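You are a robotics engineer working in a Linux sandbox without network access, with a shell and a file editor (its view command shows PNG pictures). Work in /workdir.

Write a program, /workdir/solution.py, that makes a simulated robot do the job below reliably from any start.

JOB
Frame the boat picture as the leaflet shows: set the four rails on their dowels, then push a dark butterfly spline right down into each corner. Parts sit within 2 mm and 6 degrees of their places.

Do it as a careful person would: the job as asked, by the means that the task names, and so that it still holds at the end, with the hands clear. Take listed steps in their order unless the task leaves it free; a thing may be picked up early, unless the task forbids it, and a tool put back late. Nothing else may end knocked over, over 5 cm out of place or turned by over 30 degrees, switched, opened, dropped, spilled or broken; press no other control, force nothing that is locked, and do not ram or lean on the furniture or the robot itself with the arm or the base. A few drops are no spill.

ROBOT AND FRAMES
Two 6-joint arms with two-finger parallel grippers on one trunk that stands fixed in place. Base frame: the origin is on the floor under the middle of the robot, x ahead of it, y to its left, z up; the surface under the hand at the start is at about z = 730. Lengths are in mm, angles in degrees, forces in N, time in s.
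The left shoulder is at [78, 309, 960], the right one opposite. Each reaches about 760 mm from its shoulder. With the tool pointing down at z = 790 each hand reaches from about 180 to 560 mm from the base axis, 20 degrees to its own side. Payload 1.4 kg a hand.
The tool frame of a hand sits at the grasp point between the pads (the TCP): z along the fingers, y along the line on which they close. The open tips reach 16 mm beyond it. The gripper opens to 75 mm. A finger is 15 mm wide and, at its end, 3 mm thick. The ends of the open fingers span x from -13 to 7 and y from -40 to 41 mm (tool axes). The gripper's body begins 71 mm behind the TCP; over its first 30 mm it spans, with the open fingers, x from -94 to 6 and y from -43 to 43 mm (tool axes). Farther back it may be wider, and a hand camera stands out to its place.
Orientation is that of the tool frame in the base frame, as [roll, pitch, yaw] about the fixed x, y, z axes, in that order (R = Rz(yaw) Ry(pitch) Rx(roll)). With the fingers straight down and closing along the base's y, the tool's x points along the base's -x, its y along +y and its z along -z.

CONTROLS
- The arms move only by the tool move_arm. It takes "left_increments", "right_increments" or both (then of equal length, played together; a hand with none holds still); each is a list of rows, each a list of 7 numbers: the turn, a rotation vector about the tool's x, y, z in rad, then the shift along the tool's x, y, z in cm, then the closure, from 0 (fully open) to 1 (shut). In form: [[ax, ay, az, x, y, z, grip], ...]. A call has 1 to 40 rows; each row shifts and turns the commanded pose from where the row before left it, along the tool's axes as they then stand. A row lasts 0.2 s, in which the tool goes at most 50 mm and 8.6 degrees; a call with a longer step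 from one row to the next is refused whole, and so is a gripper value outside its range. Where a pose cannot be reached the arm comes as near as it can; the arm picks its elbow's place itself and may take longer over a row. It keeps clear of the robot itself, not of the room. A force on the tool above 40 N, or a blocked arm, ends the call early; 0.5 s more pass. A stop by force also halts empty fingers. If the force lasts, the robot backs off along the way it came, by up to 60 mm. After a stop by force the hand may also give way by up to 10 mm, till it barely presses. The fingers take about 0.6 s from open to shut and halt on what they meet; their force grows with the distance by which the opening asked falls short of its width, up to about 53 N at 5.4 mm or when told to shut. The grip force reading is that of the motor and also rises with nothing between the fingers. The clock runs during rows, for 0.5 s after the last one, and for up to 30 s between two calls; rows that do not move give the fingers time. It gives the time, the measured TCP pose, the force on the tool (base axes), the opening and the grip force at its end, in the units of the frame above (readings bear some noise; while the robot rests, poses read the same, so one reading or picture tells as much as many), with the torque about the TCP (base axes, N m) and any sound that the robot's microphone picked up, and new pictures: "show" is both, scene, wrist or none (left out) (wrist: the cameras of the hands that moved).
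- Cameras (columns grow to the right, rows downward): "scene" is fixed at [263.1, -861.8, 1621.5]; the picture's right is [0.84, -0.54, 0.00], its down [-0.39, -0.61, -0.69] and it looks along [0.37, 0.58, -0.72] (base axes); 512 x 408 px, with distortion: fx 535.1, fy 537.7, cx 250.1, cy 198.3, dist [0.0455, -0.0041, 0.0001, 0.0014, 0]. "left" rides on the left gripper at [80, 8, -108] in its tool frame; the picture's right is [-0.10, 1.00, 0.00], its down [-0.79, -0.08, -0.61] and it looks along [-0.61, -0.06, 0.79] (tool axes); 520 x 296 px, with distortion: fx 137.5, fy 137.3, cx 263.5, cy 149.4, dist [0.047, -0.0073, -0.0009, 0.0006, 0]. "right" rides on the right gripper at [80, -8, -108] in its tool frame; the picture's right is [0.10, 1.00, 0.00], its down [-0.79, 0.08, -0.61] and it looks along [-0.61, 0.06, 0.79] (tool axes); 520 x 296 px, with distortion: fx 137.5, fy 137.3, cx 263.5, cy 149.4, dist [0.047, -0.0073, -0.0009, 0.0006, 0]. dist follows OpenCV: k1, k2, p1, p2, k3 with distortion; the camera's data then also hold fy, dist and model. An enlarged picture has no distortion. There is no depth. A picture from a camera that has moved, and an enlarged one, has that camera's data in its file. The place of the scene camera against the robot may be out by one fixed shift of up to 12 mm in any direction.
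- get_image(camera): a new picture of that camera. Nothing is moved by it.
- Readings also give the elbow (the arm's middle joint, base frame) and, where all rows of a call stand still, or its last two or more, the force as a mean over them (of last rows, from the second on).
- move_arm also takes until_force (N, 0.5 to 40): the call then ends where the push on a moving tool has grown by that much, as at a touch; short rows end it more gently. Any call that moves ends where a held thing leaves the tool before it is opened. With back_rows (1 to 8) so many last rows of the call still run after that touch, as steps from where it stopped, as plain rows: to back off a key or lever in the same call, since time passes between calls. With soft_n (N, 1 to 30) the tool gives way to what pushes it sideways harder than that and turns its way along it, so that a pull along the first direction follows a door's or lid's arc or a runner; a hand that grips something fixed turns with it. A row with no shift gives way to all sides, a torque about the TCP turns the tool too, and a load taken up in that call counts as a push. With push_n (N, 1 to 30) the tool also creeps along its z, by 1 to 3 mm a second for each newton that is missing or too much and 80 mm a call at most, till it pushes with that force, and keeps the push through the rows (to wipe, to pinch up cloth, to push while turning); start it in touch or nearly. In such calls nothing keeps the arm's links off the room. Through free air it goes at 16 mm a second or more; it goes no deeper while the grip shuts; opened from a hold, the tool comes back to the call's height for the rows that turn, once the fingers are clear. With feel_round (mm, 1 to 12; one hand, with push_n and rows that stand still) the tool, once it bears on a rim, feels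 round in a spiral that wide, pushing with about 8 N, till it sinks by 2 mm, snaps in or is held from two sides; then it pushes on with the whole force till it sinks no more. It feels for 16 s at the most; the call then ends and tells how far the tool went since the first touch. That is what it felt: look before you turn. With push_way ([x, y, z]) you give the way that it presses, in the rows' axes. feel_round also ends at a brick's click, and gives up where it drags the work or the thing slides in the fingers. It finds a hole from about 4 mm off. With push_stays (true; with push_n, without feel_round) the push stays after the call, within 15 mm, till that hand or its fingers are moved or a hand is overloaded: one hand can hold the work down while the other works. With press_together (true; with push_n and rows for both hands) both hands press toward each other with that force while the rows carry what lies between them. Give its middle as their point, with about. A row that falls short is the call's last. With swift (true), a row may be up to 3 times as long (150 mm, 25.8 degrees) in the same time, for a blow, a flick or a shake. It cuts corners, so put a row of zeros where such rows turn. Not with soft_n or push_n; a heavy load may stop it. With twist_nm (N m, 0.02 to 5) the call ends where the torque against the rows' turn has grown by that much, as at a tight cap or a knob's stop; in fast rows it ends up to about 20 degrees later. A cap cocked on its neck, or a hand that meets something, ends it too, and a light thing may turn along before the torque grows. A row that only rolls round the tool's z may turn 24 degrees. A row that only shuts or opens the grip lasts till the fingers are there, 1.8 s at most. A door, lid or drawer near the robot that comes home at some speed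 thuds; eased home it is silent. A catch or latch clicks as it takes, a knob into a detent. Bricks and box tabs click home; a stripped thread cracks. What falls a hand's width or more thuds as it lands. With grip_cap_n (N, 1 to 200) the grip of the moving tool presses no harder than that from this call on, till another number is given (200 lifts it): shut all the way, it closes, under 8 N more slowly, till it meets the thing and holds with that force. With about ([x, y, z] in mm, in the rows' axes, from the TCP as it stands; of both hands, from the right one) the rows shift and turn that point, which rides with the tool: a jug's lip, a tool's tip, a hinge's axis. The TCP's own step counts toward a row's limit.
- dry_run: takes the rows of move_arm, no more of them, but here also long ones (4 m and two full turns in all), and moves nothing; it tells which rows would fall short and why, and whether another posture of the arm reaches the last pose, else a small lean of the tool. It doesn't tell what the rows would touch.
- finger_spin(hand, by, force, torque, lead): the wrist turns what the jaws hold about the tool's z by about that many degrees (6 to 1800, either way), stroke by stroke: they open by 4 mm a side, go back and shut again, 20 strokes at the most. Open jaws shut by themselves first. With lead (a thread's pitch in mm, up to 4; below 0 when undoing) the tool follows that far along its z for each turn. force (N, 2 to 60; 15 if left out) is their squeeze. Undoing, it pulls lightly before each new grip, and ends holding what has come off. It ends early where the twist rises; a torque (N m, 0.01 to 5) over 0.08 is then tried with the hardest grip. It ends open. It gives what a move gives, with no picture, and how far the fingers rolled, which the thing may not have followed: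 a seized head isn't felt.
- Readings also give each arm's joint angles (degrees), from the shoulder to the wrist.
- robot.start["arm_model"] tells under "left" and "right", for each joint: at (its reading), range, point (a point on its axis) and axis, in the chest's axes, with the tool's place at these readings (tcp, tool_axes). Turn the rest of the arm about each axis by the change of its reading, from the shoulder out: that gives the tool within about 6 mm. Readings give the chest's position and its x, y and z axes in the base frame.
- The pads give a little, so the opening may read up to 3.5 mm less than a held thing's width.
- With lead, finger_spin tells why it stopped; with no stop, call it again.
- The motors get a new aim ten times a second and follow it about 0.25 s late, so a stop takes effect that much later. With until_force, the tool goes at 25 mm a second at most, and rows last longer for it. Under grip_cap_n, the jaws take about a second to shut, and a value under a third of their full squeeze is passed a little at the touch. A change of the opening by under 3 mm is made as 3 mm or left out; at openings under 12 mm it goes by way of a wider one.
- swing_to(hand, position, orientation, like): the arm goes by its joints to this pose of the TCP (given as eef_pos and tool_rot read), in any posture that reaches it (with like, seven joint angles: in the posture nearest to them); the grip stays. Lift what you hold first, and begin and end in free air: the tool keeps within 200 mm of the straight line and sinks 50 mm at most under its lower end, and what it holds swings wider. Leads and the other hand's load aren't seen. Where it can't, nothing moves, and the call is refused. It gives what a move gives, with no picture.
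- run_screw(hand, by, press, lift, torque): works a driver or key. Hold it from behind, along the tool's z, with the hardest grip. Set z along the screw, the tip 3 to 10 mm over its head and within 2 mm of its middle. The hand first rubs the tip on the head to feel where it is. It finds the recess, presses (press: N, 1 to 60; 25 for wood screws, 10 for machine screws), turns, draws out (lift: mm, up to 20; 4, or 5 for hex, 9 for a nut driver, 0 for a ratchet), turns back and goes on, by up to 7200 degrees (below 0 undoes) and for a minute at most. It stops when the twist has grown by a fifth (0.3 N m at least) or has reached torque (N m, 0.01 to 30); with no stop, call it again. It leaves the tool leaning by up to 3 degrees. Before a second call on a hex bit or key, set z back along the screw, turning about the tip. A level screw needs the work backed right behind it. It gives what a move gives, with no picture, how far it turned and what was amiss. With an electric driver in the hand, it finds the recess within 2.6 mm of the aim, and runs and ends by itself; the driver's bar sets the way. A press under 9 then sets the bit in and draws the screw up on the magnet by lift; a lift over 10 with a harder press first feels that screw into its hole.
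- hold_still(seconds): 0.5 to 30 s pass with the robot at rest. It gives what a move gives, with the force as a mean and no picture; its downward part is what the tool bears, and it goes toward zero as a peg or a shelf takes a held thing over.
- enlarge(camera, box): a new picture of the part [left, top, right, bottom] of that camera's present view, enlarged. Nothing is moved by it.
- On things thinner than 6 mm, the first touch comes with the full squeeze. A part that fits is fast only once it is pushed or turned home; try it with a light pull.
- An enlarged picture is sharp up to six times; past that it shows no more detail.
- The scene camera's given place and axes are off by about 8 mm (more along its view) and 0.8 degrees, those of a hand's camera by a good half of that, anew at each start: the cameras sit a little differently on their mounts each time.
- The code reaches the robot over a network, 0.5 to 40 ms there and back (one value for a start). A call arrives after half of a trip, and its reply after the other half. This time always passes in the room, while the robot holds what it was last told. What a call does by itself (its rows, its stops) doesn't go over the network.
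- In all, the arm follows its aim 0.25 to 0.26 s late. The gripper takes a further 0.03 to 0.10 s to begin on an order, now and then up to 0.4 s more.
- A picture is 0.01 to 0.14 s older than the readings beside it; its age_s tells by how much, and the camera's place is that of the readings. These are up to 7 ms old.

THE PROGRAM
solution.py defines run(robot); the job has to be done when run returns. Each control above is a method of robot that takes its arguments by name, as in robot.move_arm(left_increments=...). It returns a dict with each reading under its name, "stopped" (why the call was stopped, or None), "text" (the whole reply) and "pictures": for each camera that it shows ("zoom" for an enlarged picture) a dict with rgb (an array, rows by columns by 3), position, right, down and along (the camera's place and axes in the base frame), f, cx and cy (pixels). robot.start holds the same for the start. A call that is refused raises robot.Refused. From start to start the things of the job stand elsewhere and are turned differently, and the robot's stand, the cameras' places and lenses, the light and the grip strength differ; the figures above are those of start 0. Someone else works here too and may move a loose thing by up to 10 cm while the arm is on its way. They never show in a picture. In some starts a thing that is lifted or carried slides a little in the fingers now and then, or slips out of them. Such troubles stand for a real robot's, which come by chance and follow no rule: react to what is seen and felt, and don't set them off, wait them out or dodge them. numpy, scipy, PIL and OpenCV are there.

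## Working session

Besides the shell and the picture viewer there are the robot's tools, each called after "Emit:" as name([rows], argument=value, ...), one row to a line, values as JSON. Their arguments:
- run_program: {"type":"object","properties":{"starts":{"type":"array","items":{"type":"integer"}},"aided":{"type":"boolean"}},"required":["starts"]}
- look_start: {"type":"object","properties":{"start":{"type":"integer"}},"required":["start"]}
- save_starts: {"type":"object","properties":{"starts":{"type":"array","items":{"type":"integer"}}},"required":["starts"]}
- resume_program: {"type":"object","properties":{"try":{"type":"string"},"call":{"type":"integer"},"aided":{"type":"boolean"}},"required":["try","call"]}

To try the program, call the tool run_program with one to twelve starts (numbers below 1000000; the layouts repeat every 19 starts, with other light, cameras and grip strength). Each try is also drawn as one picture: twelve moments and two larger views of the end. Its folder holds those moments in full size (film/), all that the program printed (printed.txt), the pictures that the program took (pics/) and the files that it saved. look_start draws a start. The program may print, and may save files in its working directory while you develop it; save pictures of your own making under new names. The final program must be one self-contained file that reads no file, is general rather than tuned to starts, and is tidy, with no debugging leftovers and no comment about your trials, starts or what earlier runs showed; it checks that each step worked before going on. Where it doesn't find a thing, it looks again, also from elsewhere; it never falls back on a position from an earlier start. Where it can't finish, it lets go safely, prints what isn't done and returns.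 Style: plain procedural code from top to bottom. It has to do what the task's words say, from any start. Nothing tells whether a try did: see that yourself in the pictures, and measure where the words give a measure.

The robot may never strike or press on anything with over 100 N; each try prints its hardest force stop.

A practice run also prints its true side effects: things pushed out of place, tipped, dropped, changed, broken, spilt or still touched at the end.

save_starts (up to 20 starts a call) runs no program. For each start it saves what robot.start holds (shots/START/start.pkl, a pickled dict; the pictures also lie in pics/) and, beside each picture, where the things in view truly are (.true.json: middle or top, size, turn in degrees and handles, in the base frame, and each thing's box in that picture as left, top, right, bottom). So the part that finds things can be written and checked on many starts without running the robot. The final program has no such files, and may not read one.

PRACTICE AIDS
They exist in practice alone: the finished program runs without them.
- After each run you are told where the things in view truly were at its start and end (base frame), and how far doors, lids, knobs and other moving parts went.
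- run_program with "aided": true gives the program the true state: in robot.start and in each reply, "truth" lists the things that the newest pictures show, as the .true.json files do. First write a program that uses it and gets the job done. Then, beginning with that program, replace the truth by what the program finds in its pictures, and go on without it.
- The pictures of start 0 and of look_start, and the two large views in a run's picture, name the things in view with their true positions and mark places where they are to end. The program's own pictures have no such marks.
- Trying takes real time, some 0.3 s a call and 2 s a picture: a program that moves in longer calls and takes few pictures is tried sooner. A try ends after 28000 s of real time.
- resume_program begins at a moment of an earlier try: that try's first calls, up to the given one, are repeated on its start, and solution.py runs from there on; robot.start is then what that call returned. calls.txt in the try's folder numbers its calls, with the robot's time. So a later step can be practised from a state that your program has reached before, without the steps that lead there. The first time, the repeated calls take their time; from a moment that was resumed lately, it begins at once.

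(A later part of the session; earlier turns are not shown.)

```bash
cd /workdir; cat src/e_look.py
```

```text
# ---------------------------------------------------------------- looking and calibrating

TABLE = 730.0            # the arms are calibrated against the table's top, which is given this height
STAND_FRONT = 175        # the hands stay ahead of the robot's own stand
FAR_LIMIT = 610          # and, when only looking, short of what stands at the back of the table
TRAVEL_HEIGHT = TABLE + 80
MAP_CORNER, MAP_CELL, MAP_SHAPE = np.array([120.0, -760]), 2.0, (760, 390)


def other(hand):
    return HANDS[hand == HANDS[0]]


def nearer_hand(point):
    return "left" if point[1] > 0 else "right"


def rest_pose(hand):
    return pose(pointing_down(180 + 25 * SIDE[hand]), (300, 470 * SIDE[hand], TABLE + 200))


def glide(hand, goal, speed):
    """Go to a pose by way of a height that clears everything on the table; a load is kept level."""
    start, goals = aimed_pose(hand), []
    if np.linalg.norm((goal - start)[:2, 3]) > 12 or apart(start, goal)[1] > 8:
        first, last = (raised(T, max(TRAVEL_HEIGHT - T[2, 3], 0)) for T in (start, goal))
        goals = [first, last]
        if W.held and W.held.kind in RAILS:
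            swing = (motor_angles(hand, last) - motor_angles(hand, first)) @ (1, 0, 0, 0, 0, -1)
            swing += (bearing(last[:, 1]) - bearing(first[:, 1]) - swing + 180) % 360 - 180
            count = int(abs(swing) / 30) + 1
            goals[1:1] = [pose(rz(s * swing) @ first[:3, :3], ((1 - s) * first + s * last)[:3, 3])
                          for s in np.arange(1, count) / count]
    return move(hand, *goals, goal, speed=speed, rest=2)


def stow(hand):
    if apart(aimed_pose(hand), rest_pose(hand))[0] > 30:
        glide(hand, rest_pose(hand), 40)


def travel(hand, goal):
    stow(other(hand))
    return glide(hand, goal, 25 if W.held else 35)


def viewpoints(hand, point, distance, slant=0, heading=None):
    """Reachable tool poses that show a point above the fingertips, first those whose line of sight has
    the slant and, if one is given, the heading, which counts from straight away from the arm."""
    outward = bearing(point - arm_base(hand))
    found = []
    for turn, pitch, roll in itertools.product(range(-90, 91, 30), range(-30, 41, 10), range(-30, 31, 10)):
        R = pointing_down(outward + 180 + turn, pitch, roll)
        ray = R @ unit((-0.33, 0, 1))
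        T = pose(R, point - distance * ray - R @ W.mount[hand][:3, 3])
        if (T[2, 3] > TABLE + 70 and STAND_FRONT + 80 < T[0, 3] < FAR_LIMIT
                and T[1, 3] * SIDE[hand] > -170 and slack(hand, T) > 2):
            astray = 0 if heading is None else abs(bearing(rz(-outward - heading) @ ray))
            found.append((abs(tilt(ray) - slant) + 0.4 * astray + 0.08 * abs(turn) + 0.25 * abs(roll) + 0.1 * abs(pitch), T))
    return [T for _, T in sorted(found, key=lambda entry: entry[0])]


def look_at(hand, point, distance, choice=0, slant=0, heading=None):
    """Bring the camera over a point, from farther off if need be. A later choice gives another angle."""
    for further in (0, 40, 90, 160, 250):
        options = viewpoints(hand, point, distance + further, slant, heading)
        if options:
            goal = options[11 * choice % min(len(options), 50)]
            return travel(hand, goal) or travel(hand, goal)
    return False


def square(point, radius):
    return np.array(point, float) + prism_corners(rectangle(radius, radius), 0, 0)


def tints(view):
    """How much redder than green, and greener than blue, each pixel is; shadows change neither."""
    rgb = cv2.GaussianBlur(view.rgb.astype(np.float32), (0, 0), 0.8) + 4
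    return np.log(rgb[..., :2] / rgb[..., 1:]), rgb[..., 0]


def colours(view):
    """Masks of the colours that matter, judged against the table's wood. Yellow is graded, as glare pales it."""
    tint, red = tints(view)
    warm, rich = np.moveaxis(tint - W.wood[view.hand], 2, 0)
    rust, free = warm - 0.6 * rich, view.covered == 0
    return SimpleNamespace(yellow=(free & (warm < 0.2) & (red > 70)) * np.clip((rich - 0.15) / 0.4, 0, 1),
                           green=free & (warm < -0.13) & (rust < -0.06) & (rich > -0.32) & (red < 200),
                           brown=free & (rust > 0.075) & (warm > 0.02),
                           wood=free & (red > 70) & (rich > -0.11) & (rich < 0.5)
                           & (((warm > -0.08) & (rust < 0.075)) | (red > 240)))


def on_map(view, mask, z):
    return top_down(view, mask.astype(np.float32), z, MAP_CORNER, MAP_SHAPE, MAP_CELL)


def best_match(layer, stencil, radius, yaws, z):
    """The best match of a turned stencil to a layer of the map, and its pose."""
    around = np.dstack(np.meshgrid(*[np.arange(-radius, radius + 1, MAP_CELL)] * 2))
    best = (-1, None)
    for yaw in yaws:
        kernel = stencil(abs(around @ rz(yaw)[:2, :2])).astype(np.float32)
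        _, match, _, at = cv2.minMaxLoc(cv2.filter2D(layer, -1, kernel, borderType=cv2.BORDER_CONSTANT))
        if match > best[0]:
            best = (match, pose(rz(yaw), (*(MAP_CORNER + np.array(at) * MAP_CELL), z)))
    return best


def spot_picture(view):
    """The picture's rough pose, from the ring of yellow mat round the keys."""
    def stencil(local):
        return (2.0 * (local < np.add(MAT, 1)).all(2) - (local < np.add(BASE, -8)).all(2)
                - 1.5 * (local < np.add(KEY_BLOCK, -4)).all(2))

    z = TABLE + BASE_HEIGHT
    match, T = best_match(on_map(view, colours(view).yellow, z + MAT_TOP), stencil, 130, range(0, 180, 4), z)
    if match < 250:
        return None
    return T @ pose(rz(180)) if W.picture is not None and T[:3, 0] @ W.picture[:3, 0] < 0 else T


def fit_picture(views, T, reach, lean=0.3):
    """The picture's fit from a pose, behind the part in the hand; None if it is poor."""
    held = [(W.held.kind, views[0].tool @ W.held.in_hand)] if W.held else []
    result = fit(views, picture_edges, T, reach, (30, 30, 30, lean, lean, 15), blocking(held))
    note("    picture", result.score, result.hits, to_vector(inv(T) @ result.T) * DEG)  #dev
    return result if result.score > 0.7 and result.hits > 70 else None


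def first_good(results, enough=0.85):
    """The first fit that is good enough, or else the best one."""
    best = None
    for result in filter(None, results):
        if best is None or result.score > best.score:
            best = result
        if best.score > enough:
            break
    return best


def locate_picture(view, lean, anywhere):
    """The picture's fit in a view: near its last place or else, if asked for, wherever its mat shows."""
    best = W.picture is not None and fit_picture([view], W.picture, 10, lean)
    if anywhere and not (best and best.score > 0.85):
        guess = spot_picture(view)
        best = first_good([best, guess is not None and fit_picture([view], guess, 12, lean)])
    return best if best and best.score > 0.76 and best.hits > 190 else None


def follow_picture(view, anywhere=True):
    """Update the picture's pose from a view. False if it doesn't show there."""
    result = locate_picture(view, 0.3, anywhere)
    if result is not None:
        W.picture = pose(rz(bearing(result.T[:, 0])), result.T[:3, 3])
    return result is not None


def see_picture(hand):
    """Measure the picture from where the hand is. False if it has been moved."""
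    corners = apply(W.picture, prism_corners(rectangle(*np.add(BASE, 8)), 0, KEY_TOP))
    return follow_picture(snap(hand, corners), anywhere=False)


def calibrate_camera(hand):
    """Find how the camera sits on the hand from where it sees the fingers."""
    for attempt in range(3):
        travel(hand, pose(pointing_down(180, -25), (300 + 20 * attempt, (330 - 70 * attempt) * SIDE[hand], TABLE + 110)))
        views = []
        for width in (20, 48, FULL_OPENING):
            set_opening(hand, width)
            for depth in (-45, 0):
                corners = [(x, sign * (width / 2 + 12), z) for x, z in ((9, 22), (0, depth - 10)) for sign in (1, -1)]
                views.append(snap(hand, apply(tool_pose(hand), corners)))
        tint, red = (np.concatenate(layers) for layers in zip(*map(tints, views)))
        W.wood[hand] = np.median(tint[(red > 110) & (red < 245) & (tint.sum(2) > 0.2)], 0)
        for view in views:
            view.T, view.covered = W.mount[hand], 0 * view.covered
        result = fit(views, finger_edges, pose(), 12, (6, 6, 6, 0.6, 0.6, 0.6))
        note("fingers", hand, result.score)  #dev
        if result.score > 0.6:
            W.mount[hand] = inv(result.T) @ W.mount[hand]
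            return True
    return False


def solve_errors():
    """Fit both arms' errors to the sightings of the picture, which stood still at each of its places.
    Gives how badly the sightings agree."""
    places = sorted({sighting.place for sighting in W.sightings})
    last = [[s.T for s in W.sightings if s.place == place][-1] for place in places]
    x = np.r_[np.zeros(22), np.ravel([(*T[:2, 3], bearing(T[:, 0])) for T in last])]
    prior = np.r_[np.tile(1 / np.array([0.6, 0.8, 0.8, 2.5, 2.5, 3, 6, 6, 3, 0.5, 0.5]) ** 2, 2),
                  np.full(3 * len(places), 1e-9)]

    def miss(own, s):
        camera = corrected(s.view.hand, s.view.read, s.view.joints, own[:11]) @ W.mount[s.view.hand]
        picture = pose(rz(own[13]), (own[11], own[12], TABLE + BASE_HEIGHT))
        return to_vector(inv(s.T) @ s.view.T @ inv(camera) @ picture)

    for tolerance in (1e6, 1e4, 300, 40, 40):
        normal_matrix, pull, misfit = np.diag(prior), -prior * x, prior @ x ** 2
        for s in W.sightings:
            own = np.r_[11 * HANDS.index(s.view.hand) + np.arange(11), 22 + 3 * places.index(s.place) + np.arange(3)]
            e = miss(x[own], s)
            J = np.array([miss(x[own] + 1e-3 * step, s) - e for step in np.eye(14)]).T / 1e-3
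            play_in_joints = J[:, :6] * (0.2, 0.1, 0.1, 0.1, 0.15, 0.15)
            weight = np.linalg.inv(np.linalg.inv(s.certainty) + play_in_joints @ play_in_joints.T
                                   + np.diag([0.4] * 3 + [0.0015] * 3) ** 2)
            misfit += e @ weight @ e
            weight /= 1 + e @ weight @ e / tolerance
            normal_matrix[np.ix_(own, own)] += J.T @ weight @ J
            pull[own] -= J.T @ weight @ e
        x = x + np.linalg.solve(normal_matrix, pull)
    set_errors("left", x[:11])
    set_errors("right", x[11:22])
    W.picture = pose(rz(x[-1]), (x[-3], x[-2], TABLE + BASE_HEIGHT))
    return misfit


def sight_picture(view):
    """Find the picture in a view and improve the calibration by it. A sighting that disagrees
    with the earlier ones means that the picture has been moved."""
    result = locate_picture(view, 8, True)
    if result is None:
        return False
    W.sightings.append(SimpleNamespace(view=view, T=result.T, certainty=result.certainty, place=W.place))
    misfit = solve_errors()
    note("  sighting", view.hand, misfit - W.misfit, W.picture[:2, 3], bearing(W.picture[:, 0]))  #dev
    if misfit > W.misfit + 45:
        W.sightings[-1].place = W.place = W.place + 1
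        misfit = solve_errors()
    W.misfit = misfit
    return True


def find_picture(hand, take=follow_picture):
    """Look for the picture where it was, then all over the middle of the table, then again from other angles."""
    points = [] if W.picture is None else [(W.picture[:3, 3], 260, 150), (W.picture[:3, 3], 360, 260)]
    points += [(np.array([x, y * SIDE[hand], TABLE]), 380, 260)
               for x, y in ((580, 40), (430, 0), (700, 0), (560, 220), (560, -120))]
    return any(look_at(hand, point, distance, choice) and take(snap(hand, square(point, radius)))
               for choice in (0, 2) for point, distance, radius in points)


def calibrate_arm(hand, count):
    """Look at the picture with the wrist in postures as different as it can take."""
    options = [T for distance in (230, 280, 350) for T in viewpoints(hand, W.picture[:3, 3], distance)[:70]]
    if not options:
        return
    postures = np.array([joints_for(hand, T) for T in options]) * (1, 1, 1, 1, 1, 0.7)
    chosen = [0]
    while len(chosen) < count:
        chosen.append(np.linalg.norm(postures[:, None] - postures[chosen], axis=2).min(1).argmax())
    for index in sorted(chosen, key=lambda index: postures[index, 5]):
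        travel(hand, options[index])
        if not sight_picture(snap(hand, square(W.picture[:3, 3], 150))):
            sight_picture(snap(hand, square(W.picture[:3, 3], 260)))
```

```bash
cd /workdir; cat src/f_find.py
```

```text
# ---------------------------------------------------------------- finding the parts

WOOD, GREEN = -1, 1      # what the map of surfaces holds
# Distance, choice, slant and heading of a look; only a slanting one shows the holes of a rail that lies on its side.
WAYS_TO_LOOK = [(340, 0), (340, 1), (250, 0, 45, 0), (250, 0, 45, 60), (250, 0, 45, -60), (340, 2), (340, 3), (280, 1, 45)]
COMPASS = np.array([(math.cos(a), math.sin(a)) for a in np.arange(32) * math.pi / 16])
UPRIGHT = np.array([rz(yaw) for yaw in range(0, 180, 2)])
ANY_WAY_UP = np.array([rz(yaw) @ ry(pitch) @ rx(roll) for pitch in range(-90, 1, 6) for roll in range(-90, 90, 6)
                       for yaw in np.arange(0, 360, 6 / max(math.cos(math.radians(pitch)), 0.05))])


def holes_in(view, z, point, radius, contrast):
    """Dark round spots with wood all round them, as points on the level z."""
    corner, shape = np.array(point[:2]) - radius, (2 * radius, 2 * radius)
    grey = np.log(view.rgb.astype(np.float32).mean(2) + 10) * (view.covered == 0)
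    grey = cv2.GaussianBlur(top_down(view, grey, z, corner, shape, 1), (0, 0), 1.2)
    wood = top_down(view, colours(view).wood.astype(np.float32), z, corner, shape, 1)
    ways = np.round(7.5 * COMPASS[::4]).astype(int)
    depth = np.min([np.roll(grey, way, (0, 1)) for way in ways], 0) - grey
    depth *= (np.mean([np.roll(wood, way, (0, 1)) for way in ways], 0) > 0.7) & (grey > 1)
    spots = []
    for row, column in np.argwhere((depth > contrast) & (depth == cv2.dilate(depth, np.ones((11, 11))))):
        patch = grey[max(row - 5, 0):row + 6, max(column - 5, 0):column + 6]
        if patch.shape == (11, 11):
            weight = np.maximum(grey[row, column] + 0.6 * depth[row, column] - patch, 0)
            centre = np.array([weight.sum(0), weight.sum(1)]) @ np.arange(-5, 6) / weight.sum()
            spots.append(np.r_[corner + (column, row) + centre, z])
    return spots


def rail_fits(view, kind, middle, yaw, rolls):
    """Fits of a rail whose holes lie on either side of a point, either way round and at each of the rolls."""
    turns = [rz(yaw + turn) @ rx(roll) for turn in (0, 180) for roll in rolls]
    return [fit([view], EDGES[kind], pose(R, middle - 7 * R[:, 2]), 4.5)
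            for R in turns if R[:, 2] @ unit(view.T[:3, 3] - middle) > 0.25]


def rail_at(view, kind, middle, yaw, any_roll):
    """The best fit of a rail whose holes lie on either side of a point. Rolled poses are tried if level ones fit poorly."""
    best = None
    for rolls in ((0,), (-14, 14), (-90, -65, -35, 35, 65, 90) * any_roll):
        turns = [rz(yaw + turn) @ rx(roll) for turn in (0, 180) for roll in rolls]
        best = first_good([best] + [fit([view], EDGES[kind], pose(R, middle - 7 * R[:, 2]), 4.5)
                                    for R in turns if R[:, 2] @ unit(view.T[:3, 3] - middle) > 0.25], 1)
        if best and (best.score > 0.85 or best.score < 0.45 and not any_roll):
            break
    return best


def rails_in(view, point, radius, on_picture):
    """The rails whose two holes show in a view, the best first. Those that an earlier search
    missed are also looked for by faint holes and on their sides."""
    missed = set(lacking()) & set(RAILS) if on_picture or W.surveys > 1 else set()
    spots = holes_in(view, TABLE + 20, point, radius, 0.09 if missed else 0.22)
    found, eye = [], view.T[:3, 3]
    dowels = apply(W.picture, np.c_[DOWELS, np.full(8, 10)])
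    for (a, b), kind in itertools.product(itertools.combinations(spots, 2), RAILS):
        at_dowels = all(np.linalg.norm(dowels - hole, axis=1).min() < 15 for hole in (a, b))
        middle = eye + ((a + b) / 2 - eye) * 2 * HOLE_AT[kind] / np.linalg.norm(a - b)
        if (at_dowels and not on_picture or not TABLE - 5 < middle[2] < TABLE + 57
                or beyond_base(nearer_hand(middle), middle) > 700):
            continue
        best = rail_at(view, kind, middle, bearing(a - b), kind in missed)
        if best is None or best.hits < 150 or not rests(kind, best.T):
            continue
        holes = project(view, apply(best.T, [(sign * HOLE_AT[kind], 0, 7) for sign in (1, -1)]))
        off = np.linalg.norm(holes[:, None] - project(view, np.array([a, b])), axis=2).min(1).max()
        on_side = tilt(best.T[:3, 2]) > 45
        if best.score > 0.73 + 0.12 * at_dowels - 0.07 * on_side and off < 2.5 * view.f / np.linalg.norm(middle - eye):
            note("    rail?", kind, best.score, best.hits, best.T[:3, 3], tilt(best.T[:3, 2])) if missed else None  #dev
            # Top and bottom look alike, but a rail that fell on its side has rolled rather than swapped ends.
            T = best.T @ pose(ry(180 * (on_side and best.T[:3, 0] @ W.fallen_along < 0)))
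            # A long rail's half also fits a short rail, so in doubt the short one wins.
            found.append(SimpleNamespace(kind=kind, T=T, score=best.score - 0.08 * (kind == "long"), tries=0))
    return sorted(found, key=lambda part: -part.score)


def rests(kind, T):
    """Whether a part could be lying at a pose, on the table or on something flat."""
    return (TABLE - 9 < box_corners(kind, T)[:, 2].min() < TABLE + 36 and (kind == "spline" or tilt(T[:3, 0]) > 55)
            and distances(T[:3, 3], raised(W.picture, -20), (*np.add(BASE, 3), 23)) > 0)


def brown_blobs(view, z):
    """Patches with the colour and size of a spline: their places on the level z and their outlines."""
    scale = view.f / np.linalg.norm(cast(view, np.array(view.covered.shape[::-1]) / 2, z) - view.T[:3, 3])
    disc = cv2.getStructuringElement(cv2.MORPH_ELLIPSE, (2 * int(scale) + 1,) * 2)
    mask = cv2.morphologyEx(colours(view).brown.astype(np.uint8), cv2.MORPH_CLOSE, disc)
    blobs = []
    for outline in cv2.findContours(cv2.morphologyEx(mask, cv2.MORPH_OPEN, disc),
                                    cv2.RETR_EXTERNAL, cv2.CHAIN_APPROX_NONE)[0]:
        outline = outline[:, 0]
        point = cast(view, outline.mean(0), z)
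        ray = apply(inv(view.T), point)
        area = (cv2.contourArea(outline) + len(outline) / 2) * (ray[2] / view.f) ** 2 * unit(ray)[2]
        if 140 < area < 1000 and tilt(point - view.T[:3, 3]) < 60:
            blobs.append(SimpleNamespace(point=point, outline=outline))
    return blobs


def outline_poses(view, blob, near, turns, count):
    """The poses, among the given turns, at which a spline's outline best matches a blob's."""
    eye = view.T[:3, 3]
    ray = cast(view, blob.outline.mean(0), eye[2] - 100) - eye
    centre = eye + unit(ray) * np.linalg.norm(near - eye)
    across = unit(np.cross(ray, view.T[:3, 0]))
    ways = COMPASS @ np.array([across, np.cross(unit(ray), across)])
    rays = np.c_[(blob.outline - view.centre) / view.f, np.ones(len(blob.outline))] @ view.T[:3, :3].T
    distance = np.linalg.norm(centre - eye)
    extent = (rays / (rays @ unit(ray))[:, None] @ ways.T).max(0) * distance + 0.3 * distance / view.f
    corners = (SPLINE_CORNERS @ turns.transpose(0, 2, 1)).astype(np.float32)
    corners /= 1 + (corners @ unit(ray).astype(np.float32))[..., None] / distance
    model = (corners @ ways.T.astype(np.float32)).max(1)
    centring = np.eye(len(ways)) - ways @ ways.T * 2 / len(ways)
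    zoom = ((model @ centring) @ extent + 1000) / (((model @ centring) ** 2).sum(1) + 1000)
    misfit = abs((extent - zoom[:, None] * model) @ centring).mean(1) + 4 * abs(zoom - 1)
    poses = []
    for index in np.argsort(misfit)[:300]:
        if all(abs((T[:3, :3] * turns[index]).sum(0)).min() < 0.97 for T in poses):
            aside = (extent - zoom[index] * model[index]) @ ways * 2 / len(ways)
            poses.append(pose(turns[index], eye + (centre + aside - eye) / zoom[index]))
            if len(poses) == count:
                break
    return poses


def spline_fits(view, near, turns, count, blockers=()):
    """Fits of a spline to the brown patch nearest to a point."""
    blob = min(brown_blobs(view, near[2]), key=lambda blob: np.linalg.norm(blob.point - near), default=None)
    if blob is None or np.linalg.norm(blob.point - near) > 22:
        return []
    return [fit([view], EDGES["spline"], T, 0.9, (5, 5, 5, 4, 4, 4), blockers)
            for T in outline_poses(view, blob, near, turns, count)]


def straightened(kind, T):
    """A loose part's pose without the small tilts that come from the fit alone."""
    if kind in RAILS:
        level = unit(np.cross((0, 0, 1), T[:3, 0]))
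        if abs(T[2, 1]) > 0.13:
            return T
        return pose(np.array([T[:3, 0], level, np.cross(T[:3, 0], level)]).T, T[:3, 3])
    axis = abs(T[2, :3]).argmax()
    return T if tilt(T[:3, axis]) > 8 else pose(lined_up(T[:3, :3], axis, (0, 0, 1)), T[:3, 3])


def seated_parts():
    return [(kind, W.picture @ SLOTS[kind][index]) for kind, index in W.seated]


def overlap(part, kind, T):
    """Whether a part that was found is the one at a pose."""
    along, across, _ = abs(rz(-bearing(T[:, 0])) @ (part.T - T)[:3, 3])
    if kind == "spline" or part.kind == "spline":
        return kind == part.kind and math.hypot(along, across) < 14
    return along < 110 and across < 14 and abs(T[:3, 0] @ part.T[:3, 0]) > 0.9


def take_stock(view, point, radius, on_picture=False):
    """Enter what a wide view shows: bare wood, boards, loose rails and, with a score of 0, patches that
    may be splines. From afar, red keys look like splines and dowels like holes, so these count only if asked for."""
    if W.held:
        fill_hull(view.covered, project(view, box_corners(W.held.kind, view.tool @ W.held.in_hand, 4)))
    masks, eye = colours(view), view.T[:3, 3]
    rows, columns = np.ogrid[:MAP_SHAPE[0], :MAP_SHAPE[1]]
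    steep = np.hypot(MAP_CORNER[0] + MAP_CELL * columns - eye[0],
                     MAP_CORNER[1] + MAP_CELL * rows - eye[1]) < 1.3 * (eye[2] - TABLE)
    W.surface[steep & (on_map(view, masks.wood, TABLE) > 0.6)] = WOOD
    W.surface[steep & (on_map(view, masks.green, TABLE + BOARD_HEIGHT) > 0.6)] = GREEN
    found = rails_in(view, point, radius, on_picture)
    explained = W.mistakes + [part.T[:3, 3] for part in loose("spline")]
    explained += [raised(T, 7)[:3, 3] for kind, T in seated_parts() if kind == "spline"]
    for blob in brown_blobs(view, TABLE + 17):
        pixel = blob.outline.mean(0)
        local = abs(apply(inv(W.picture), cast(view, pixel, TABLE + BASE_HEIGHT + KEY_TOP)))
        if (blob.point[0] > STAND_FRONT + 30 and beyond_base(nearer_hand(blob.point), blob.point) < 610
                and (on_picture or (local[:2] > np.add(KEY_BLOCK, 4)).any()) and abs(blob.point[1]) < 535
                and all(np.linalg.norm(cast(view, pixel, place[2]) - place) > 15 for place in explained)):
            found.append(SimpleNamespace(kind="spline", T=pose(None, blob.point), score=0, tries=0))
    for part in found:
        same = [known for known in W.parts if overlap(part, known.kind, known.T)]
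        if (not any(overlap(part, *seated) for seated in seated_parts())
                and all(part.score > known.score for known in same)):
            W.parts = [known for known in W.parts if not overlap(part, known.kind, known.T)] + [part]


def beyond_base(hand, point):
    return np.linalg.norm(flat(point - arm_base(hand)))


def find_boards():
    """The two green boards, from the map of surfaces."""
    def stencil(local):
        return 2.0 * (local < BOARD_HALF).all(2) - (local < BOARD_HALF + 16).all(2)

    left = (MAP_CORNER[1] + MAP_CELL * np.arange(MAP_SHAPE[0]))[:, None] > 0
    matches = [best_match(W.surface * half, stencil, 200, range(0, 90, 3), TABLE + BOARD_HEIGHT / 2)
               for half in (left, ~left)]
    W.boards = [T for match, T in matches if match > 3000]


def look_around(hand, point, way=0, on_picture=False):
    point = np.array([point[0], point[1], TABLE])
    distance, *angle = WAYS_TO_LOOK[way % len(WAYS_TO_LOOK)]
    if look_at(hand, point, distance, *angle):
        take_stock(snap(hand, square(point, 0.56 * distance)), point, 260, on_picture)


def loose(kind):
    return [part for part in W.parts if part.kind == kind and part.score]


def open_slots(kind):
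    return [index for index in range(len(SLOTS[kind])) if (kind, index) not in W.seated]


def lacking():
    return [kind for kind in KINDS if len(loose(kind)) < len(open_slots(kind))]


def close_views(hand, kind, T, margin=12):
    """Sharp pictures of a spline, or of each half of a rail."""
    if kind == "spline":
        return [snap(hand, box_corners(kind, T, margin))]
    half = HALF_SIZE[kind][0] / 2
    return [snap(hand, apply(T, prism_corners(rectangle(half - 12, 14 + margin, (sign * half, 0)), -7, 7)))
            for sign in (1, -1)]


def part_fits(views, part, anew, others):
    """Fits of a loose part, first from its last pose, then from poses near that or from its outline."""
    if part.kind in RAILS:
        for along, across in itertools.product((0, 4, -4), (0, 3, -3, 6, -6)):
            shift = rz(bearing(part.T[:, 0])) @ (along, across, 0)
            yield fit(views, EDGES[part.kind], shifted(part.T, shift), 3.5, blockers=others)
        return
    for reach in (1.2, 3) if part.score else ():
        yield fit(views, EDGES[part.kind], part.T, reach, blockers=others)
    for turns in [(UPRIGHT, 2), (ANY_WAY_UP, 8)] if anew else [(part.T[None, :3, :3], 1)]:
        yield from spline_fits(views[0], part.T[:3, 3], *turns, others)


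def right_way_round(views, kind, result, blockers):
    """A part's fit or, if it is better, that of a rail turned end for end; only the mitres tell these apart."""
    if kind in RAILS:
        turned = fit(views, EDGES[kind], result.T @ pose(rz(180)), 2.4, blockers=blockers)
        return turned if turned.score > result.score + 0.03 else result
    return result


def refit(hand, part, anew=False):
    """Measure a loose part from where the hand is."""
    views = close_views(hand, part.kind, part.T)
    others = blocking([(known.kind, known.T) for known in W.parts if known is not part and known.score] + seated_parts())
    best = first_good((result for result in part_fits(views, part, anew, others) if rests(part.kind, result.T)), 0.9)
    best = best and right_way_round(views, part.kind, best, others)
    note("  refit", part.kind, best and (best.score, best.hits, best.T[:3, 3], to_vector(inv(part.T) @ best.T) * DEG))  #dev
    if best is None or best.score < 0.72 or best.hits < 70:
        return False
    part.T, part.score = straightened(part.kind, best.T), best.score
    W.parts = [known for known in W.parts if known is part or not overlap(part, known.kind, known.T)]
    return True


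def forget(part):
    W.parts = [known for known in W.parts if known is not part]


def examine(part):
    """Take a close look at a part. If it isn't there, look round for it."""
    point = part.T[:3, 3]
    hand = nearer_hand(point)
    for choice in (0, 1):
        if look_at(hand, point, 230 if part.kind in RAILS else 190, choice) and refit(hand, part, anew=True):
            return True
    forget(part)
    W.mistakes.append(point)
    look_around(hand, point)
    find_boards()
    return False


def examine_patches():
    """Look closely at the brown patches until all splines are accounted for."""
    for _ in range(10):
        patches = [part for part in W.parts if not part.score]
        if not patches or "spline" not in lacking():
            return
        examine(min(patches, key=lambda part: (on_the_picture(part), -part.T[1, 3])))


def on_the_picture(part):
    return distances(part.T[:3, 3], W.picture, BASE) < 10


def search_near(point, way=0):
    """Look for parts that are lacking round a point."""
    if lacking():
        look_around(nearer_hand(point), point, way, on_picture=True)
        examine_patches()


def survey():
    """Look over the whole table; each survey does so from other angles."""
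    way, W.surveys = W.surveys, W.surveys + 1
    W.mistakes = W.mistakes if way % 3 else []
    for hand in sorted(HANDS, key=lambda hand: apart(aimed_pose(hand), rest_pose(hand))[0], reverse=True):
        for x, y in ((330, 110), (480, 140), (640, 170), (650, 300), (640, 430), (480, 400), (330, 380)):
            look_around(hand, (x, y * SIDE[hand]), way)
    find_boards()
    examine_patches()
    for board in W.boards:
        if lacking():
            look_around(nearer_hand(board[:3, 3]), board[:2, 3] + (60, 0), way)
            examine_patches()
    if way:
        search_near(W.picture[:3, 3], way - 1)
    note("survey", [(p.kind, *p.T[:3, 3].round(), round(p.score, 2)) for p in W.parts], [b[:2, 3] for b in W.boards])  #dev
```

```bash
cd /workdir; cat src/g_plan.py
```

```text
# ---------------------------------------------------------------- planning

# The finger's solid, slice by slice: z, its back edge, its front edge and its thickness.
FINGER_SLICES = [(16, 3, 4.5, 3), (14, -3.5, 4.5, 3.3), (12, -10.4, 4.5, 3.6), (8, -13.5, 4.6, 4.3), (3, -17.7, 4.7, 5.1),
                 (-4, -23.5, 5, 6.2), (-13, -31, 5.1, 7.8), (-25, -41, 5.3, 13), (-40, -53, 5.5, 19), (-60, -68, 5.5, 27)]
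FINGER_POINTS = np.array([(x, y, z) for z, back, front, thickness in FINGER_SLICES
                          for x in np.linspace(back, front, 6) for y in (0, thickness)])
BODY_POINTS = np.array([(x, y, -68) for x in np.linspace(-94, 6, 6) for y in np.linspace(-48, 48, 5)]
                       + list(itertools.product((64, 96), (-24, 0, 24), (-92, -124))), float)
STAND = (pose(None, (STAND_FRONT - 100, 0, TABLE + 130)), (100, 700, 42))
HOVER = 42
TRAIL = 220      # towed by a dowel, the picture swings in behind it like a cart of this length


def obstacles(*without):
    """Boxes, as pose and half size, for all that is known to stand on the table, and for the robot's stand."""
    boxes = [STAND, (W.picture, (*MAT, MAT_TOP)), (raised(W.picture, -10), (*BASE, 10)), (W.picture, (*KEY_BLOCK, KEY_TOP))]
    boxes += [(W.picture @ pose(None, (*centre, 0)), (3, 3, DOWEL_TOP)) for centre in DOWELS]
    boxes += [(T, (BOARD_HALF, BOARD_HALF, BOARD_HEIGHT / 2)) for T in W.boards]
    boxes += [(T, HALF_SIZE[kind]) for kind, T in seated_parts()]
    return boxes + [part_box(part) for part in W.parts if not any(part is left_out for left_out in without)]


def part_box(part):
    return part.T, HALF_SIZE[part.kind] if part.score else (13, 13, 16)


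def ground_box(part):
    """The rectangle that a part covers, seen from above."""
    return pose(rz(bearing(part.T[:, 0])), part.T[:3, 3]), HALF_SIZE[part.kind][:2] if part.kind in RAILS else (12, 12)


def distances(points, T, half):
    """How far points are from a box; below zero inside it."""
    beyond = abs((points - T[:3, 3]) @ T[:3, :3])[..., :len(half)] - half
    return np.linalg.norm(np.maximum(beyond, 0), axis=-1) + np.minimum(beyond.max(-1), 0)


def clearance(tool, width, boxes):
    """The least distance of a hand from the table and the boxes."""
    points = apply(tool, np.vstack([finger(FINGER_POINTS, 1, width), finger(FINGER_POINTS, -1, width), BODY_POINTS]))
    near = [box for box in boxes if distances(tool[:3, 3], *box) < 170]
    return min([points[:, 2].min() - TABLE] + [distances(points, *box).min() for box in near])


def within_reach(hand, tool, spare=2):
    return slack(hand, tool) > spare and slack(hand, raised(tool, HOVER)) > spare - 3


def tips_at(R, pitch, width, point):
    """The tool pose whose pads lie on either side of a point, with the lowest fingertip at its height."""
    T = pose(R, point - R @ (-2.5 + 0.07 * pitch, 0, 12))
    tips = apply(T, np.vstack([finger(FINGER_OUTLINE[1:4], sign, width) for sign in (1, -1)]))
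    return raised(T, point[2] - tips[:, 2].min())


def grips(part):
    """Ways to hold a loose part, the plainest first; after many tries, also more askew and in a shuffled order.
    An exact one is fit for putting the part in."""
    T, rail = part.T, part.kind in RAILS
    if rail:
        reach = HALF_SIZE[part.kind][0] - 42
        leans = (0, 3, -3, 6, -6, 10, -10) + (20, -20, 32, -32) * (part.tries > 4)
        ways = itertools.product((1, 2), (0, 8, 16, 24, 32, -8, -16, -24), leans, (0, 12, -12, 24, -24, 45, -45, reach, -reach))
    else:
        ways = itertools.product(range(3), sorted((*range(-36, 37, 6), 39), key=abs), (0, 4, -4), (0,))
    found = []
    for (axis, pitch, lean, along), sign in itertools.product(ways, (1, -1)):
        closing, width = sign * T[:3, axis], 2 * HALF_SIZE[part.kind][axis]
        slope = math.degrees(math.asin(np.clip(closing[2], -1, 1)))
        if abs(slope) > (46 if rail else 30) or abs(lean) > 10 and abs(lean - slope) > abs(slope):
            continue
        height = HALF_SIZE[part.kind][3 - axis] if rail else np.ptp(apply(T, SPLINE_CORNERS)[:, 2]) / 2
        R = pointing_down(bearing(closing) + 90, pitch, lean - slope)
        point = apply(T, (along, 0, 0)) + (0, 0, max(3.7 - height, height - 12) - 0.07 * abs(lean) * rail)
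        cost = 0.25 * abs(pitch) * (1 + (pitch < 0)) + 1.5 * abs(lean) + 0.2 * abs(along) + 10 * (axis - rail)
        found.append(SimpleNamespace(
            hold=inv(T) @ tips_at(R, pitch, width, point), axis=axis, width=width,
            cost=cost + W.dice.uniform(0, 4 * np.clip(part.tries - 3, 0, 5)),
            exact=abs(lean) <= 4 and abs(along) < 25 and axis == rail and (not rail or -1 < pitch < 20)))
    return sorted(found, key=lambda grip: grip.cost)


def squeezed(in_hand, axis):
    """A part's pose in the hand once the pads have centred it and squared it up."""
    return pose(lined_up(in_hand[:3, :3], axis, (0, 1, 0)), in_hand[:3, 3] * (1, 0, 1))


def sunk(part):
    """By how much a part seems to lie below its ground, which shows the arm's error in height there."""
    on_board = any(distances(part.T[:3, 3], board, (BOARD_HALF - 8,) * 2) < 0 for board in W.boards)
    return max(TABLE + BOARD_HEIGHT * on_board - corners_of(part.kind, part.T)[:, 2].min(), 0)


def usable_grips(hand, part):
    """The grips that the hand can take, each with the widest opening that there is room for.
    After many tries the fingers may graze what stands beside the part."""
    boxes, error, room = obstacles(part), sunk(part), np.clip(5 - 0.6 * part.tries, -3, 1.5)
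    for grip in grips(part):
        tool = part.T @ grip.hold
        if within_reach(hand, tool):
            grip.opening = next((grip.width + extra for extra in (16, 10) if all(
                clearance(raised(tool, error), width, boxes) > room for width in (grip.width, grip.width + extra))), None)
            if grip.opening:
                grip.in_hand = squeezed(inv(grip.hold), grip.axis)
                yield grip


def turned_ways(kind, T):
    """The poses at which a part looks as it does at T."""
    turns = (np.eye(3), rz(180), rx(180), ry(180)) if kind == "spline" else (np.eye(3),)
    return [T @ pose(R) for R in turns]


def share_of_slots(hand, kind):
    """The open slots that fall to a hand: as many as it has parts for, and those most to its side."""
    def lead(index):
        point = apply(W.picture, SLOTS[kind][index][:3, 3])
        return beyond_base(hand, point) - beyond_base(other(hand), point)

    others = sum(nearer_hand(part.T[:3, 3]) != hand for part in loose(kind))
    return sorted(open_slots(kind), key=lead)[:max(1, len(open_slots(kind)) - others)]


def way_in(hand, kind, in_hand, width, margin):
    """The index of the slot that suits a held part best, and the part's pose in the hand as it goes in."""
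    found = []
    for index, turned in itertools.product(share_of_slots(hand, kind), turned_ways(kind, in_hand)):
        tool = W.picture @ SLOTS[kind][index] @ inv(turned)
        if (tool[2, 2] < -0.78 and within_reach(hand, tool, 5 * margin - 1)
                and clearance(raised(tool, 7 if kind == "spline" else 1), width + 7, obstacles()) > 2 * margin - 1.7):
            found.append((slack(hand, tool), index, turned))
    return max(found, key=lambda entry: entry[0])[1:] if found else None


def grip_for_slot(hand, part):
    """A grip with which a part can go straight into its slot."""
    return next((grip for grip in usable_grips(hand, part)
                 if grip.exact and way_in(hand, part.kind, grip.in_hand, grip.width, margin=1)), None)


def footprint(kind, T, margin):
    x, y, z = HALF_SIZE[kind] + margin
    return apply(T, ring(rectangle(x, y), -z + margin, 8, trim=0)[:, :3])


def free_places(hand, kind, part=None):
    """Poses for a part on level ground near an arm, well away from all else, the handiest first."""
    found = []
    crowd = [part_box(known) for known in W.parts if known is not part] + [(W.picture, np.add(BASE, 25))]
    for x, y, yaw in itertools.product(range(260, 560, 20), range(150, 450, 25), (0, 25, -25)):
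        point = np.array([x, y * SIDE[hand], TABLE + HALF_SIZE[kind][2]])
        T = pose(rz(bearing(point - arm_base(hand)) + 90 + yaw), point)
        rim = footprint(kind, T, 10)
        on_board = any(distances(rim, board, (BOARD_HALF,) * 2).max() < 0 for board in W.boards)
        columns, rows = ((footprint(kind, T, 40)[:, :2] - MAP_CORNER) / MAP_CELL).astype(int).T
        on_table = ((W.surface[rows, columns] != 0).mean() > 0.9 and rim[:, 0].min() > STAND_FRONT + 40
                    and all(distances(rim, board, (BOARD_HALF,) * 2).min() > 6 for board in W.boards))
        room = min(distances(np.vstack([rim, point]), *box).min() for box in crowd)
        if (on_board or on_table) and room > 20 and beyond_base(hand, point) < 480:
            towpath = max(250 - abs(rim[:, 1]).min(), 0) * on_table
            cost = 0.2 * abs(beyond_base(hand, point) - 330) + 0.4 * abs(yaw) + max(60 - room, 0) + towpath
            found.append((cost, raised(T, BOARD_HEIGHT * on_board)))
    return [T for _, T in sorted(found, key=lambda entry: entry[0])]


def way_down(hand, kind, in_hand, width, places, part=None):
    """The tool pose that sets a held part down at one of the places, as nearly the right way up as the hand
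    can turn it, so that it tips the rest of the way. Also gives the part's tilt there."""
    boxes, up = obstacles(part), in_hand[:3, 2]
    if kind in RAILS:
        pitch, most_roll, spins = -math.atan(in_hand[2, 0] / in_hand[0, 0]), 40, (0, 180)
    else:
        up = up * (-np.sign(up[2]) or 1)
        pitch, most_roll, spins = math.atan2(-up[0], -up[2]), 15, (0, 180, 90, 270)
    pitch, roll = np.degrees([pitch, math.atan2(up[1], math.hypot(up[0], up[2]))])
    for place, spin in itertools.product(places[:25], spins):
        R = pointing_down(bearing(place[:, 0]) + spin, np.clip(pitch, -36, 39), np.clip(roll, -most_roll, most_roll))
        tool = pose(R, place[:3, 3] - R @ in_hand[:3, 3])
        tool = raised(tool, place[2, 3] - HALF_SIZE[kind][2] - corners_of(kind, tool @ in_hand)[:, 2].min())
        if within_reach(hand, tool, 4) and clearance(tool, width + 12, boxes) > 1:
            return tool, tilt(R @ up)
    return None


def grip_for_setting_aside(hand, part):
    """A grip with which a part can be set down elsewhere, the right way up if possible."""
    places, best = free_places(hand, part.kind, part), (math.inf, None)
    for grip in usable_grips(hand, part):
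        if grip.cost > best[0]:
            break
        way = way_down(hand, part.kind, grip.in_hand, grip.width, places, part)
        if way and grip.cost + 3 * way[1] < best[0]:
            best = (grip.cost + 3 * way[1], grip)
    return best[1]


def hooks(hand, rail):
    """A pose of the shut fingers, leaning outward, that hooks behind a far rail; and the way to pull.
    A rail that has tipped over a board's edge climbs back only if it is pulled by its upper end."""
    outward = unit(flat(rail.T[:3, 3] - arm_base(hand)))
    across = unit(np.cross((0, 0, 1), rail.T[:3, 0]))
    away, boxes, found = across * np.sign(across @ outward), obstacles(rail), []
    corner = max(rectangle(14, 7), key=lambda corner: (away + (0, 0, 1)) @ rail.T[:3, 1:3] @ corner)
    best_place, error = 72 * np.sign(rail.T[2, 0]) * (tilt(rail.T[:3, 2]) > 2.5), sunk(rail)
    for along, lean, pitch, flip in itertools.product(range(-72, 73, 8), range(15, 46, 3), (0, -12, 12, 24), (1, -1)):
        edge = apply(rail.T, (along, *corner))
        low = max(edge[2] - 9.5, TABLE + BOARD_HEIGHT + 3.5 - error)
        behind = 8 + (edge[2] - low) * math.tan(math.radians(lean + 9))
        tool = tips_at(pointing_down(bearing(away) + 90 * flip, pitch, -lean * flip), pitch, 0,
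                       flat(edge) + away * behind + (0, 0, low))
        if edge[2] - low > 3.5 and within_reach(hand, tool, 1):
            found.append((0.5 * abs(along - best_place) + lean + 0.3 * abs(pitch) - 2 * (edge[2] - low)
                          + 0.1 * abs(motor_angles(hand, tool)[5]), tool))
    return next(((tool, -unit(away + outward)) for _, tool in sorted(found, key=lambda entry: entry[0])
                 if clearance(raised(tool, error), 0, boxes) > 1.5), None)


def in_the_way(rail, shift, room):
    """The parts that a rail would come too near if it slid by a shift."""
    swept = np.vstack([footprint(rail.kind, shifted(rail.T, s * shift), 0) for s in np.linspace(0.3, 1, 4)])
    return [part for part in W.parts if part is not rail and distances(swept, *ground_box(part)).min() < room]


def awkwardness(centres, yaws):
    """By how many mm the open slots would be too far from their arms, or too near the stand,
    with the picture at each of these places."""
    c, s, worst = np.cos(yaws)[:, None], np.sin(yaws)[:, None], np.full(len(yaws), -50.0)
    for kind in KINDS:
        if open_slots(kind):
            u, v = np.array([SLOTS[kind][index][:2, 3] for index in open_slots(kind)]).T
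            x, y = centres[:, :1] + c * u - s * v, centres[:, 1:2] + s * u + c * v
            left, right = (np.hypot(x - arm_base(hand)[0], y - arm_base(hand)[1]) for hand in HANDS)
            sides = [nearer_hand(part.T[:3, 3]) for part in loose(kind)]
            share = np.clip(len(u) // 2, min(sides.count("left"), len(u)), max(len(u) - sides.count("right"), 0))
            far = np.where((left - right).argsort(1).argsort(1) < share, left, right) - 490
            worst = np.maximum(worst, np.maximum(far, STAND_FRONT + 100 - x).max(1))
    return worst


def present_awkwardness():
    return awkwardness(W.picture[None, :2, 3], np.radians([bearing(W.picture[:, 0])]))[0]


def towing_holds():
    """For each hand, the best hold on each free dowel and each seated rail: hand, hold in the
    picture's frame, the handle's place there and its width."""
    handles = [(np.r_[centre, 4.2], 6, None) for centre in DOWELS
               if all(distances(apply(W.picture, (*centre, 7)), T, HALF_SIZE[kind]) > 0 for kind, T in seated_parts())]
    handles += [(SLOTS[kind][index][:3, 3] - (0, 0, 2.5), 28, SLOTS[kind][index]) for kind, index in W.seated if kind in RAILS]
    for hand, (handle, width, slot) in itertools.product(HANDS, handles):
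        point = apply(W.picture, handle)
        boxes = [box for box in obstacles() if distances(point + (0, 0, 3), *box) > 0]
        yaws = ([bearing(point - arm_base(hand)) + 180 + turn for turn in (0, 25, -25, 50, -50)] if slot is None
                else [bearing((W.picture @ slot)[:, 0]) + turn for turn in (0, 180)])
        for pitch, yaw in itertools.product(range(0, 39, 6), yaws):
            tool = tips_at(pointing_down(yaw, pitch), pitch, width, point)
            if within_reach(hand, tool, 4) and clearance(tool, width + 14, boxes) > 1:
                yield SimpleNamespace(hand=hand, hold=inv(W.picture) @ tool, handle=handle, width=width, pitch=pitch)
                break


def plan_towing():
    """The straight pull that brings the picture best within reach."""
    best, yaw = None, math.radians(bearing(W.picture[:, 0]))
    outline = ring(rectangle(*BASE), 0, 16, trim=0)
    outline = outline[:, 0] + 1j * outline[:, 1]
    for hold in towing_holds():
        start, handle = apply(W.picture, hold.handle), complex(*hold.handle[:2])
        ends = np.array([complex(x, y) for x in range(270, 480, 12) for y in range(-216, 217, 12)])
        pulls = ends - complex(*start[:2])
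        askew = np.angle(handle * np.exp(1j * yaw) * pulls.conj())
        keep = (abs(askew) < 1.7) & (abs(pulls) > 10) & (abs(ends - complex(*arm_base(hold.hand)[:2])) < 480)
        if not keep.any():
            continue
        pulls, askew, share = pulls[keep, None], askew[keep, None], np.linspace(0, 1, 10)
        trail = TRAIL if hold.width < 10 else math.inf
        yaws = yaw - askew + 2 * np.arctan(np.tan(askew / 2) * np.exp(-abs(pulls) * share / trail))
        centres = complex(*start[:2]) + pulls * share - handle * np.exp(1j * yaws)
        rims = centres[..., None] + outline * np.exp(1j * yaws)[..., None]
        rims = np.stack([rims.real, rims.imag, 0 * rims.real], -1)
        awkward = awkwardness(np.c_[centres[:, -1].real, centres[:, -1].imag], yaws[:, -1])
        cost = awkward + 0.03 * abs(pulls[:, 0]) + 0.15 * hold.pitch + 3 * abs(askew[:, 0])
        for board in W.boards:
            gaps = distances(rims, board, (BOARD_HALF,) * 2).min(2)
            cost += 2.5 * np.maximum(np.minimum(gaps[:, 0], 12) - gaps.min(1), 0)
        struck = np.zeros((len(pulls), len(W.parts)), bool)
        for number, part in enumerate(W.parts):
            gaps = distances(rims, *ground_box(part)).min(2)
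            struck[:, number] = gaps.min(1) < np.minimum(gaps[:, 0] - 1, 18)
            cost += struck[:, number] * (40 if part.kind in RAILS else 5)
        index = cost.argmin()
        if best is None or cost[index] < best.cost:
            best = SimpleNamespace(**vars(hold), cost=cost[index], gain=present_awkwardness() - awkward[index],
                                   pull=np.r_[pulls[index].real, pulls[index].imag, 0],
                                   struck=list(itertools.compress(W.parts, struck[index])))
            best.end = [centres[index, -1].real, centres[index, -1].imag, math.degrees(yaws[index, -1]), awkward[index]]  #dev
    return best
```

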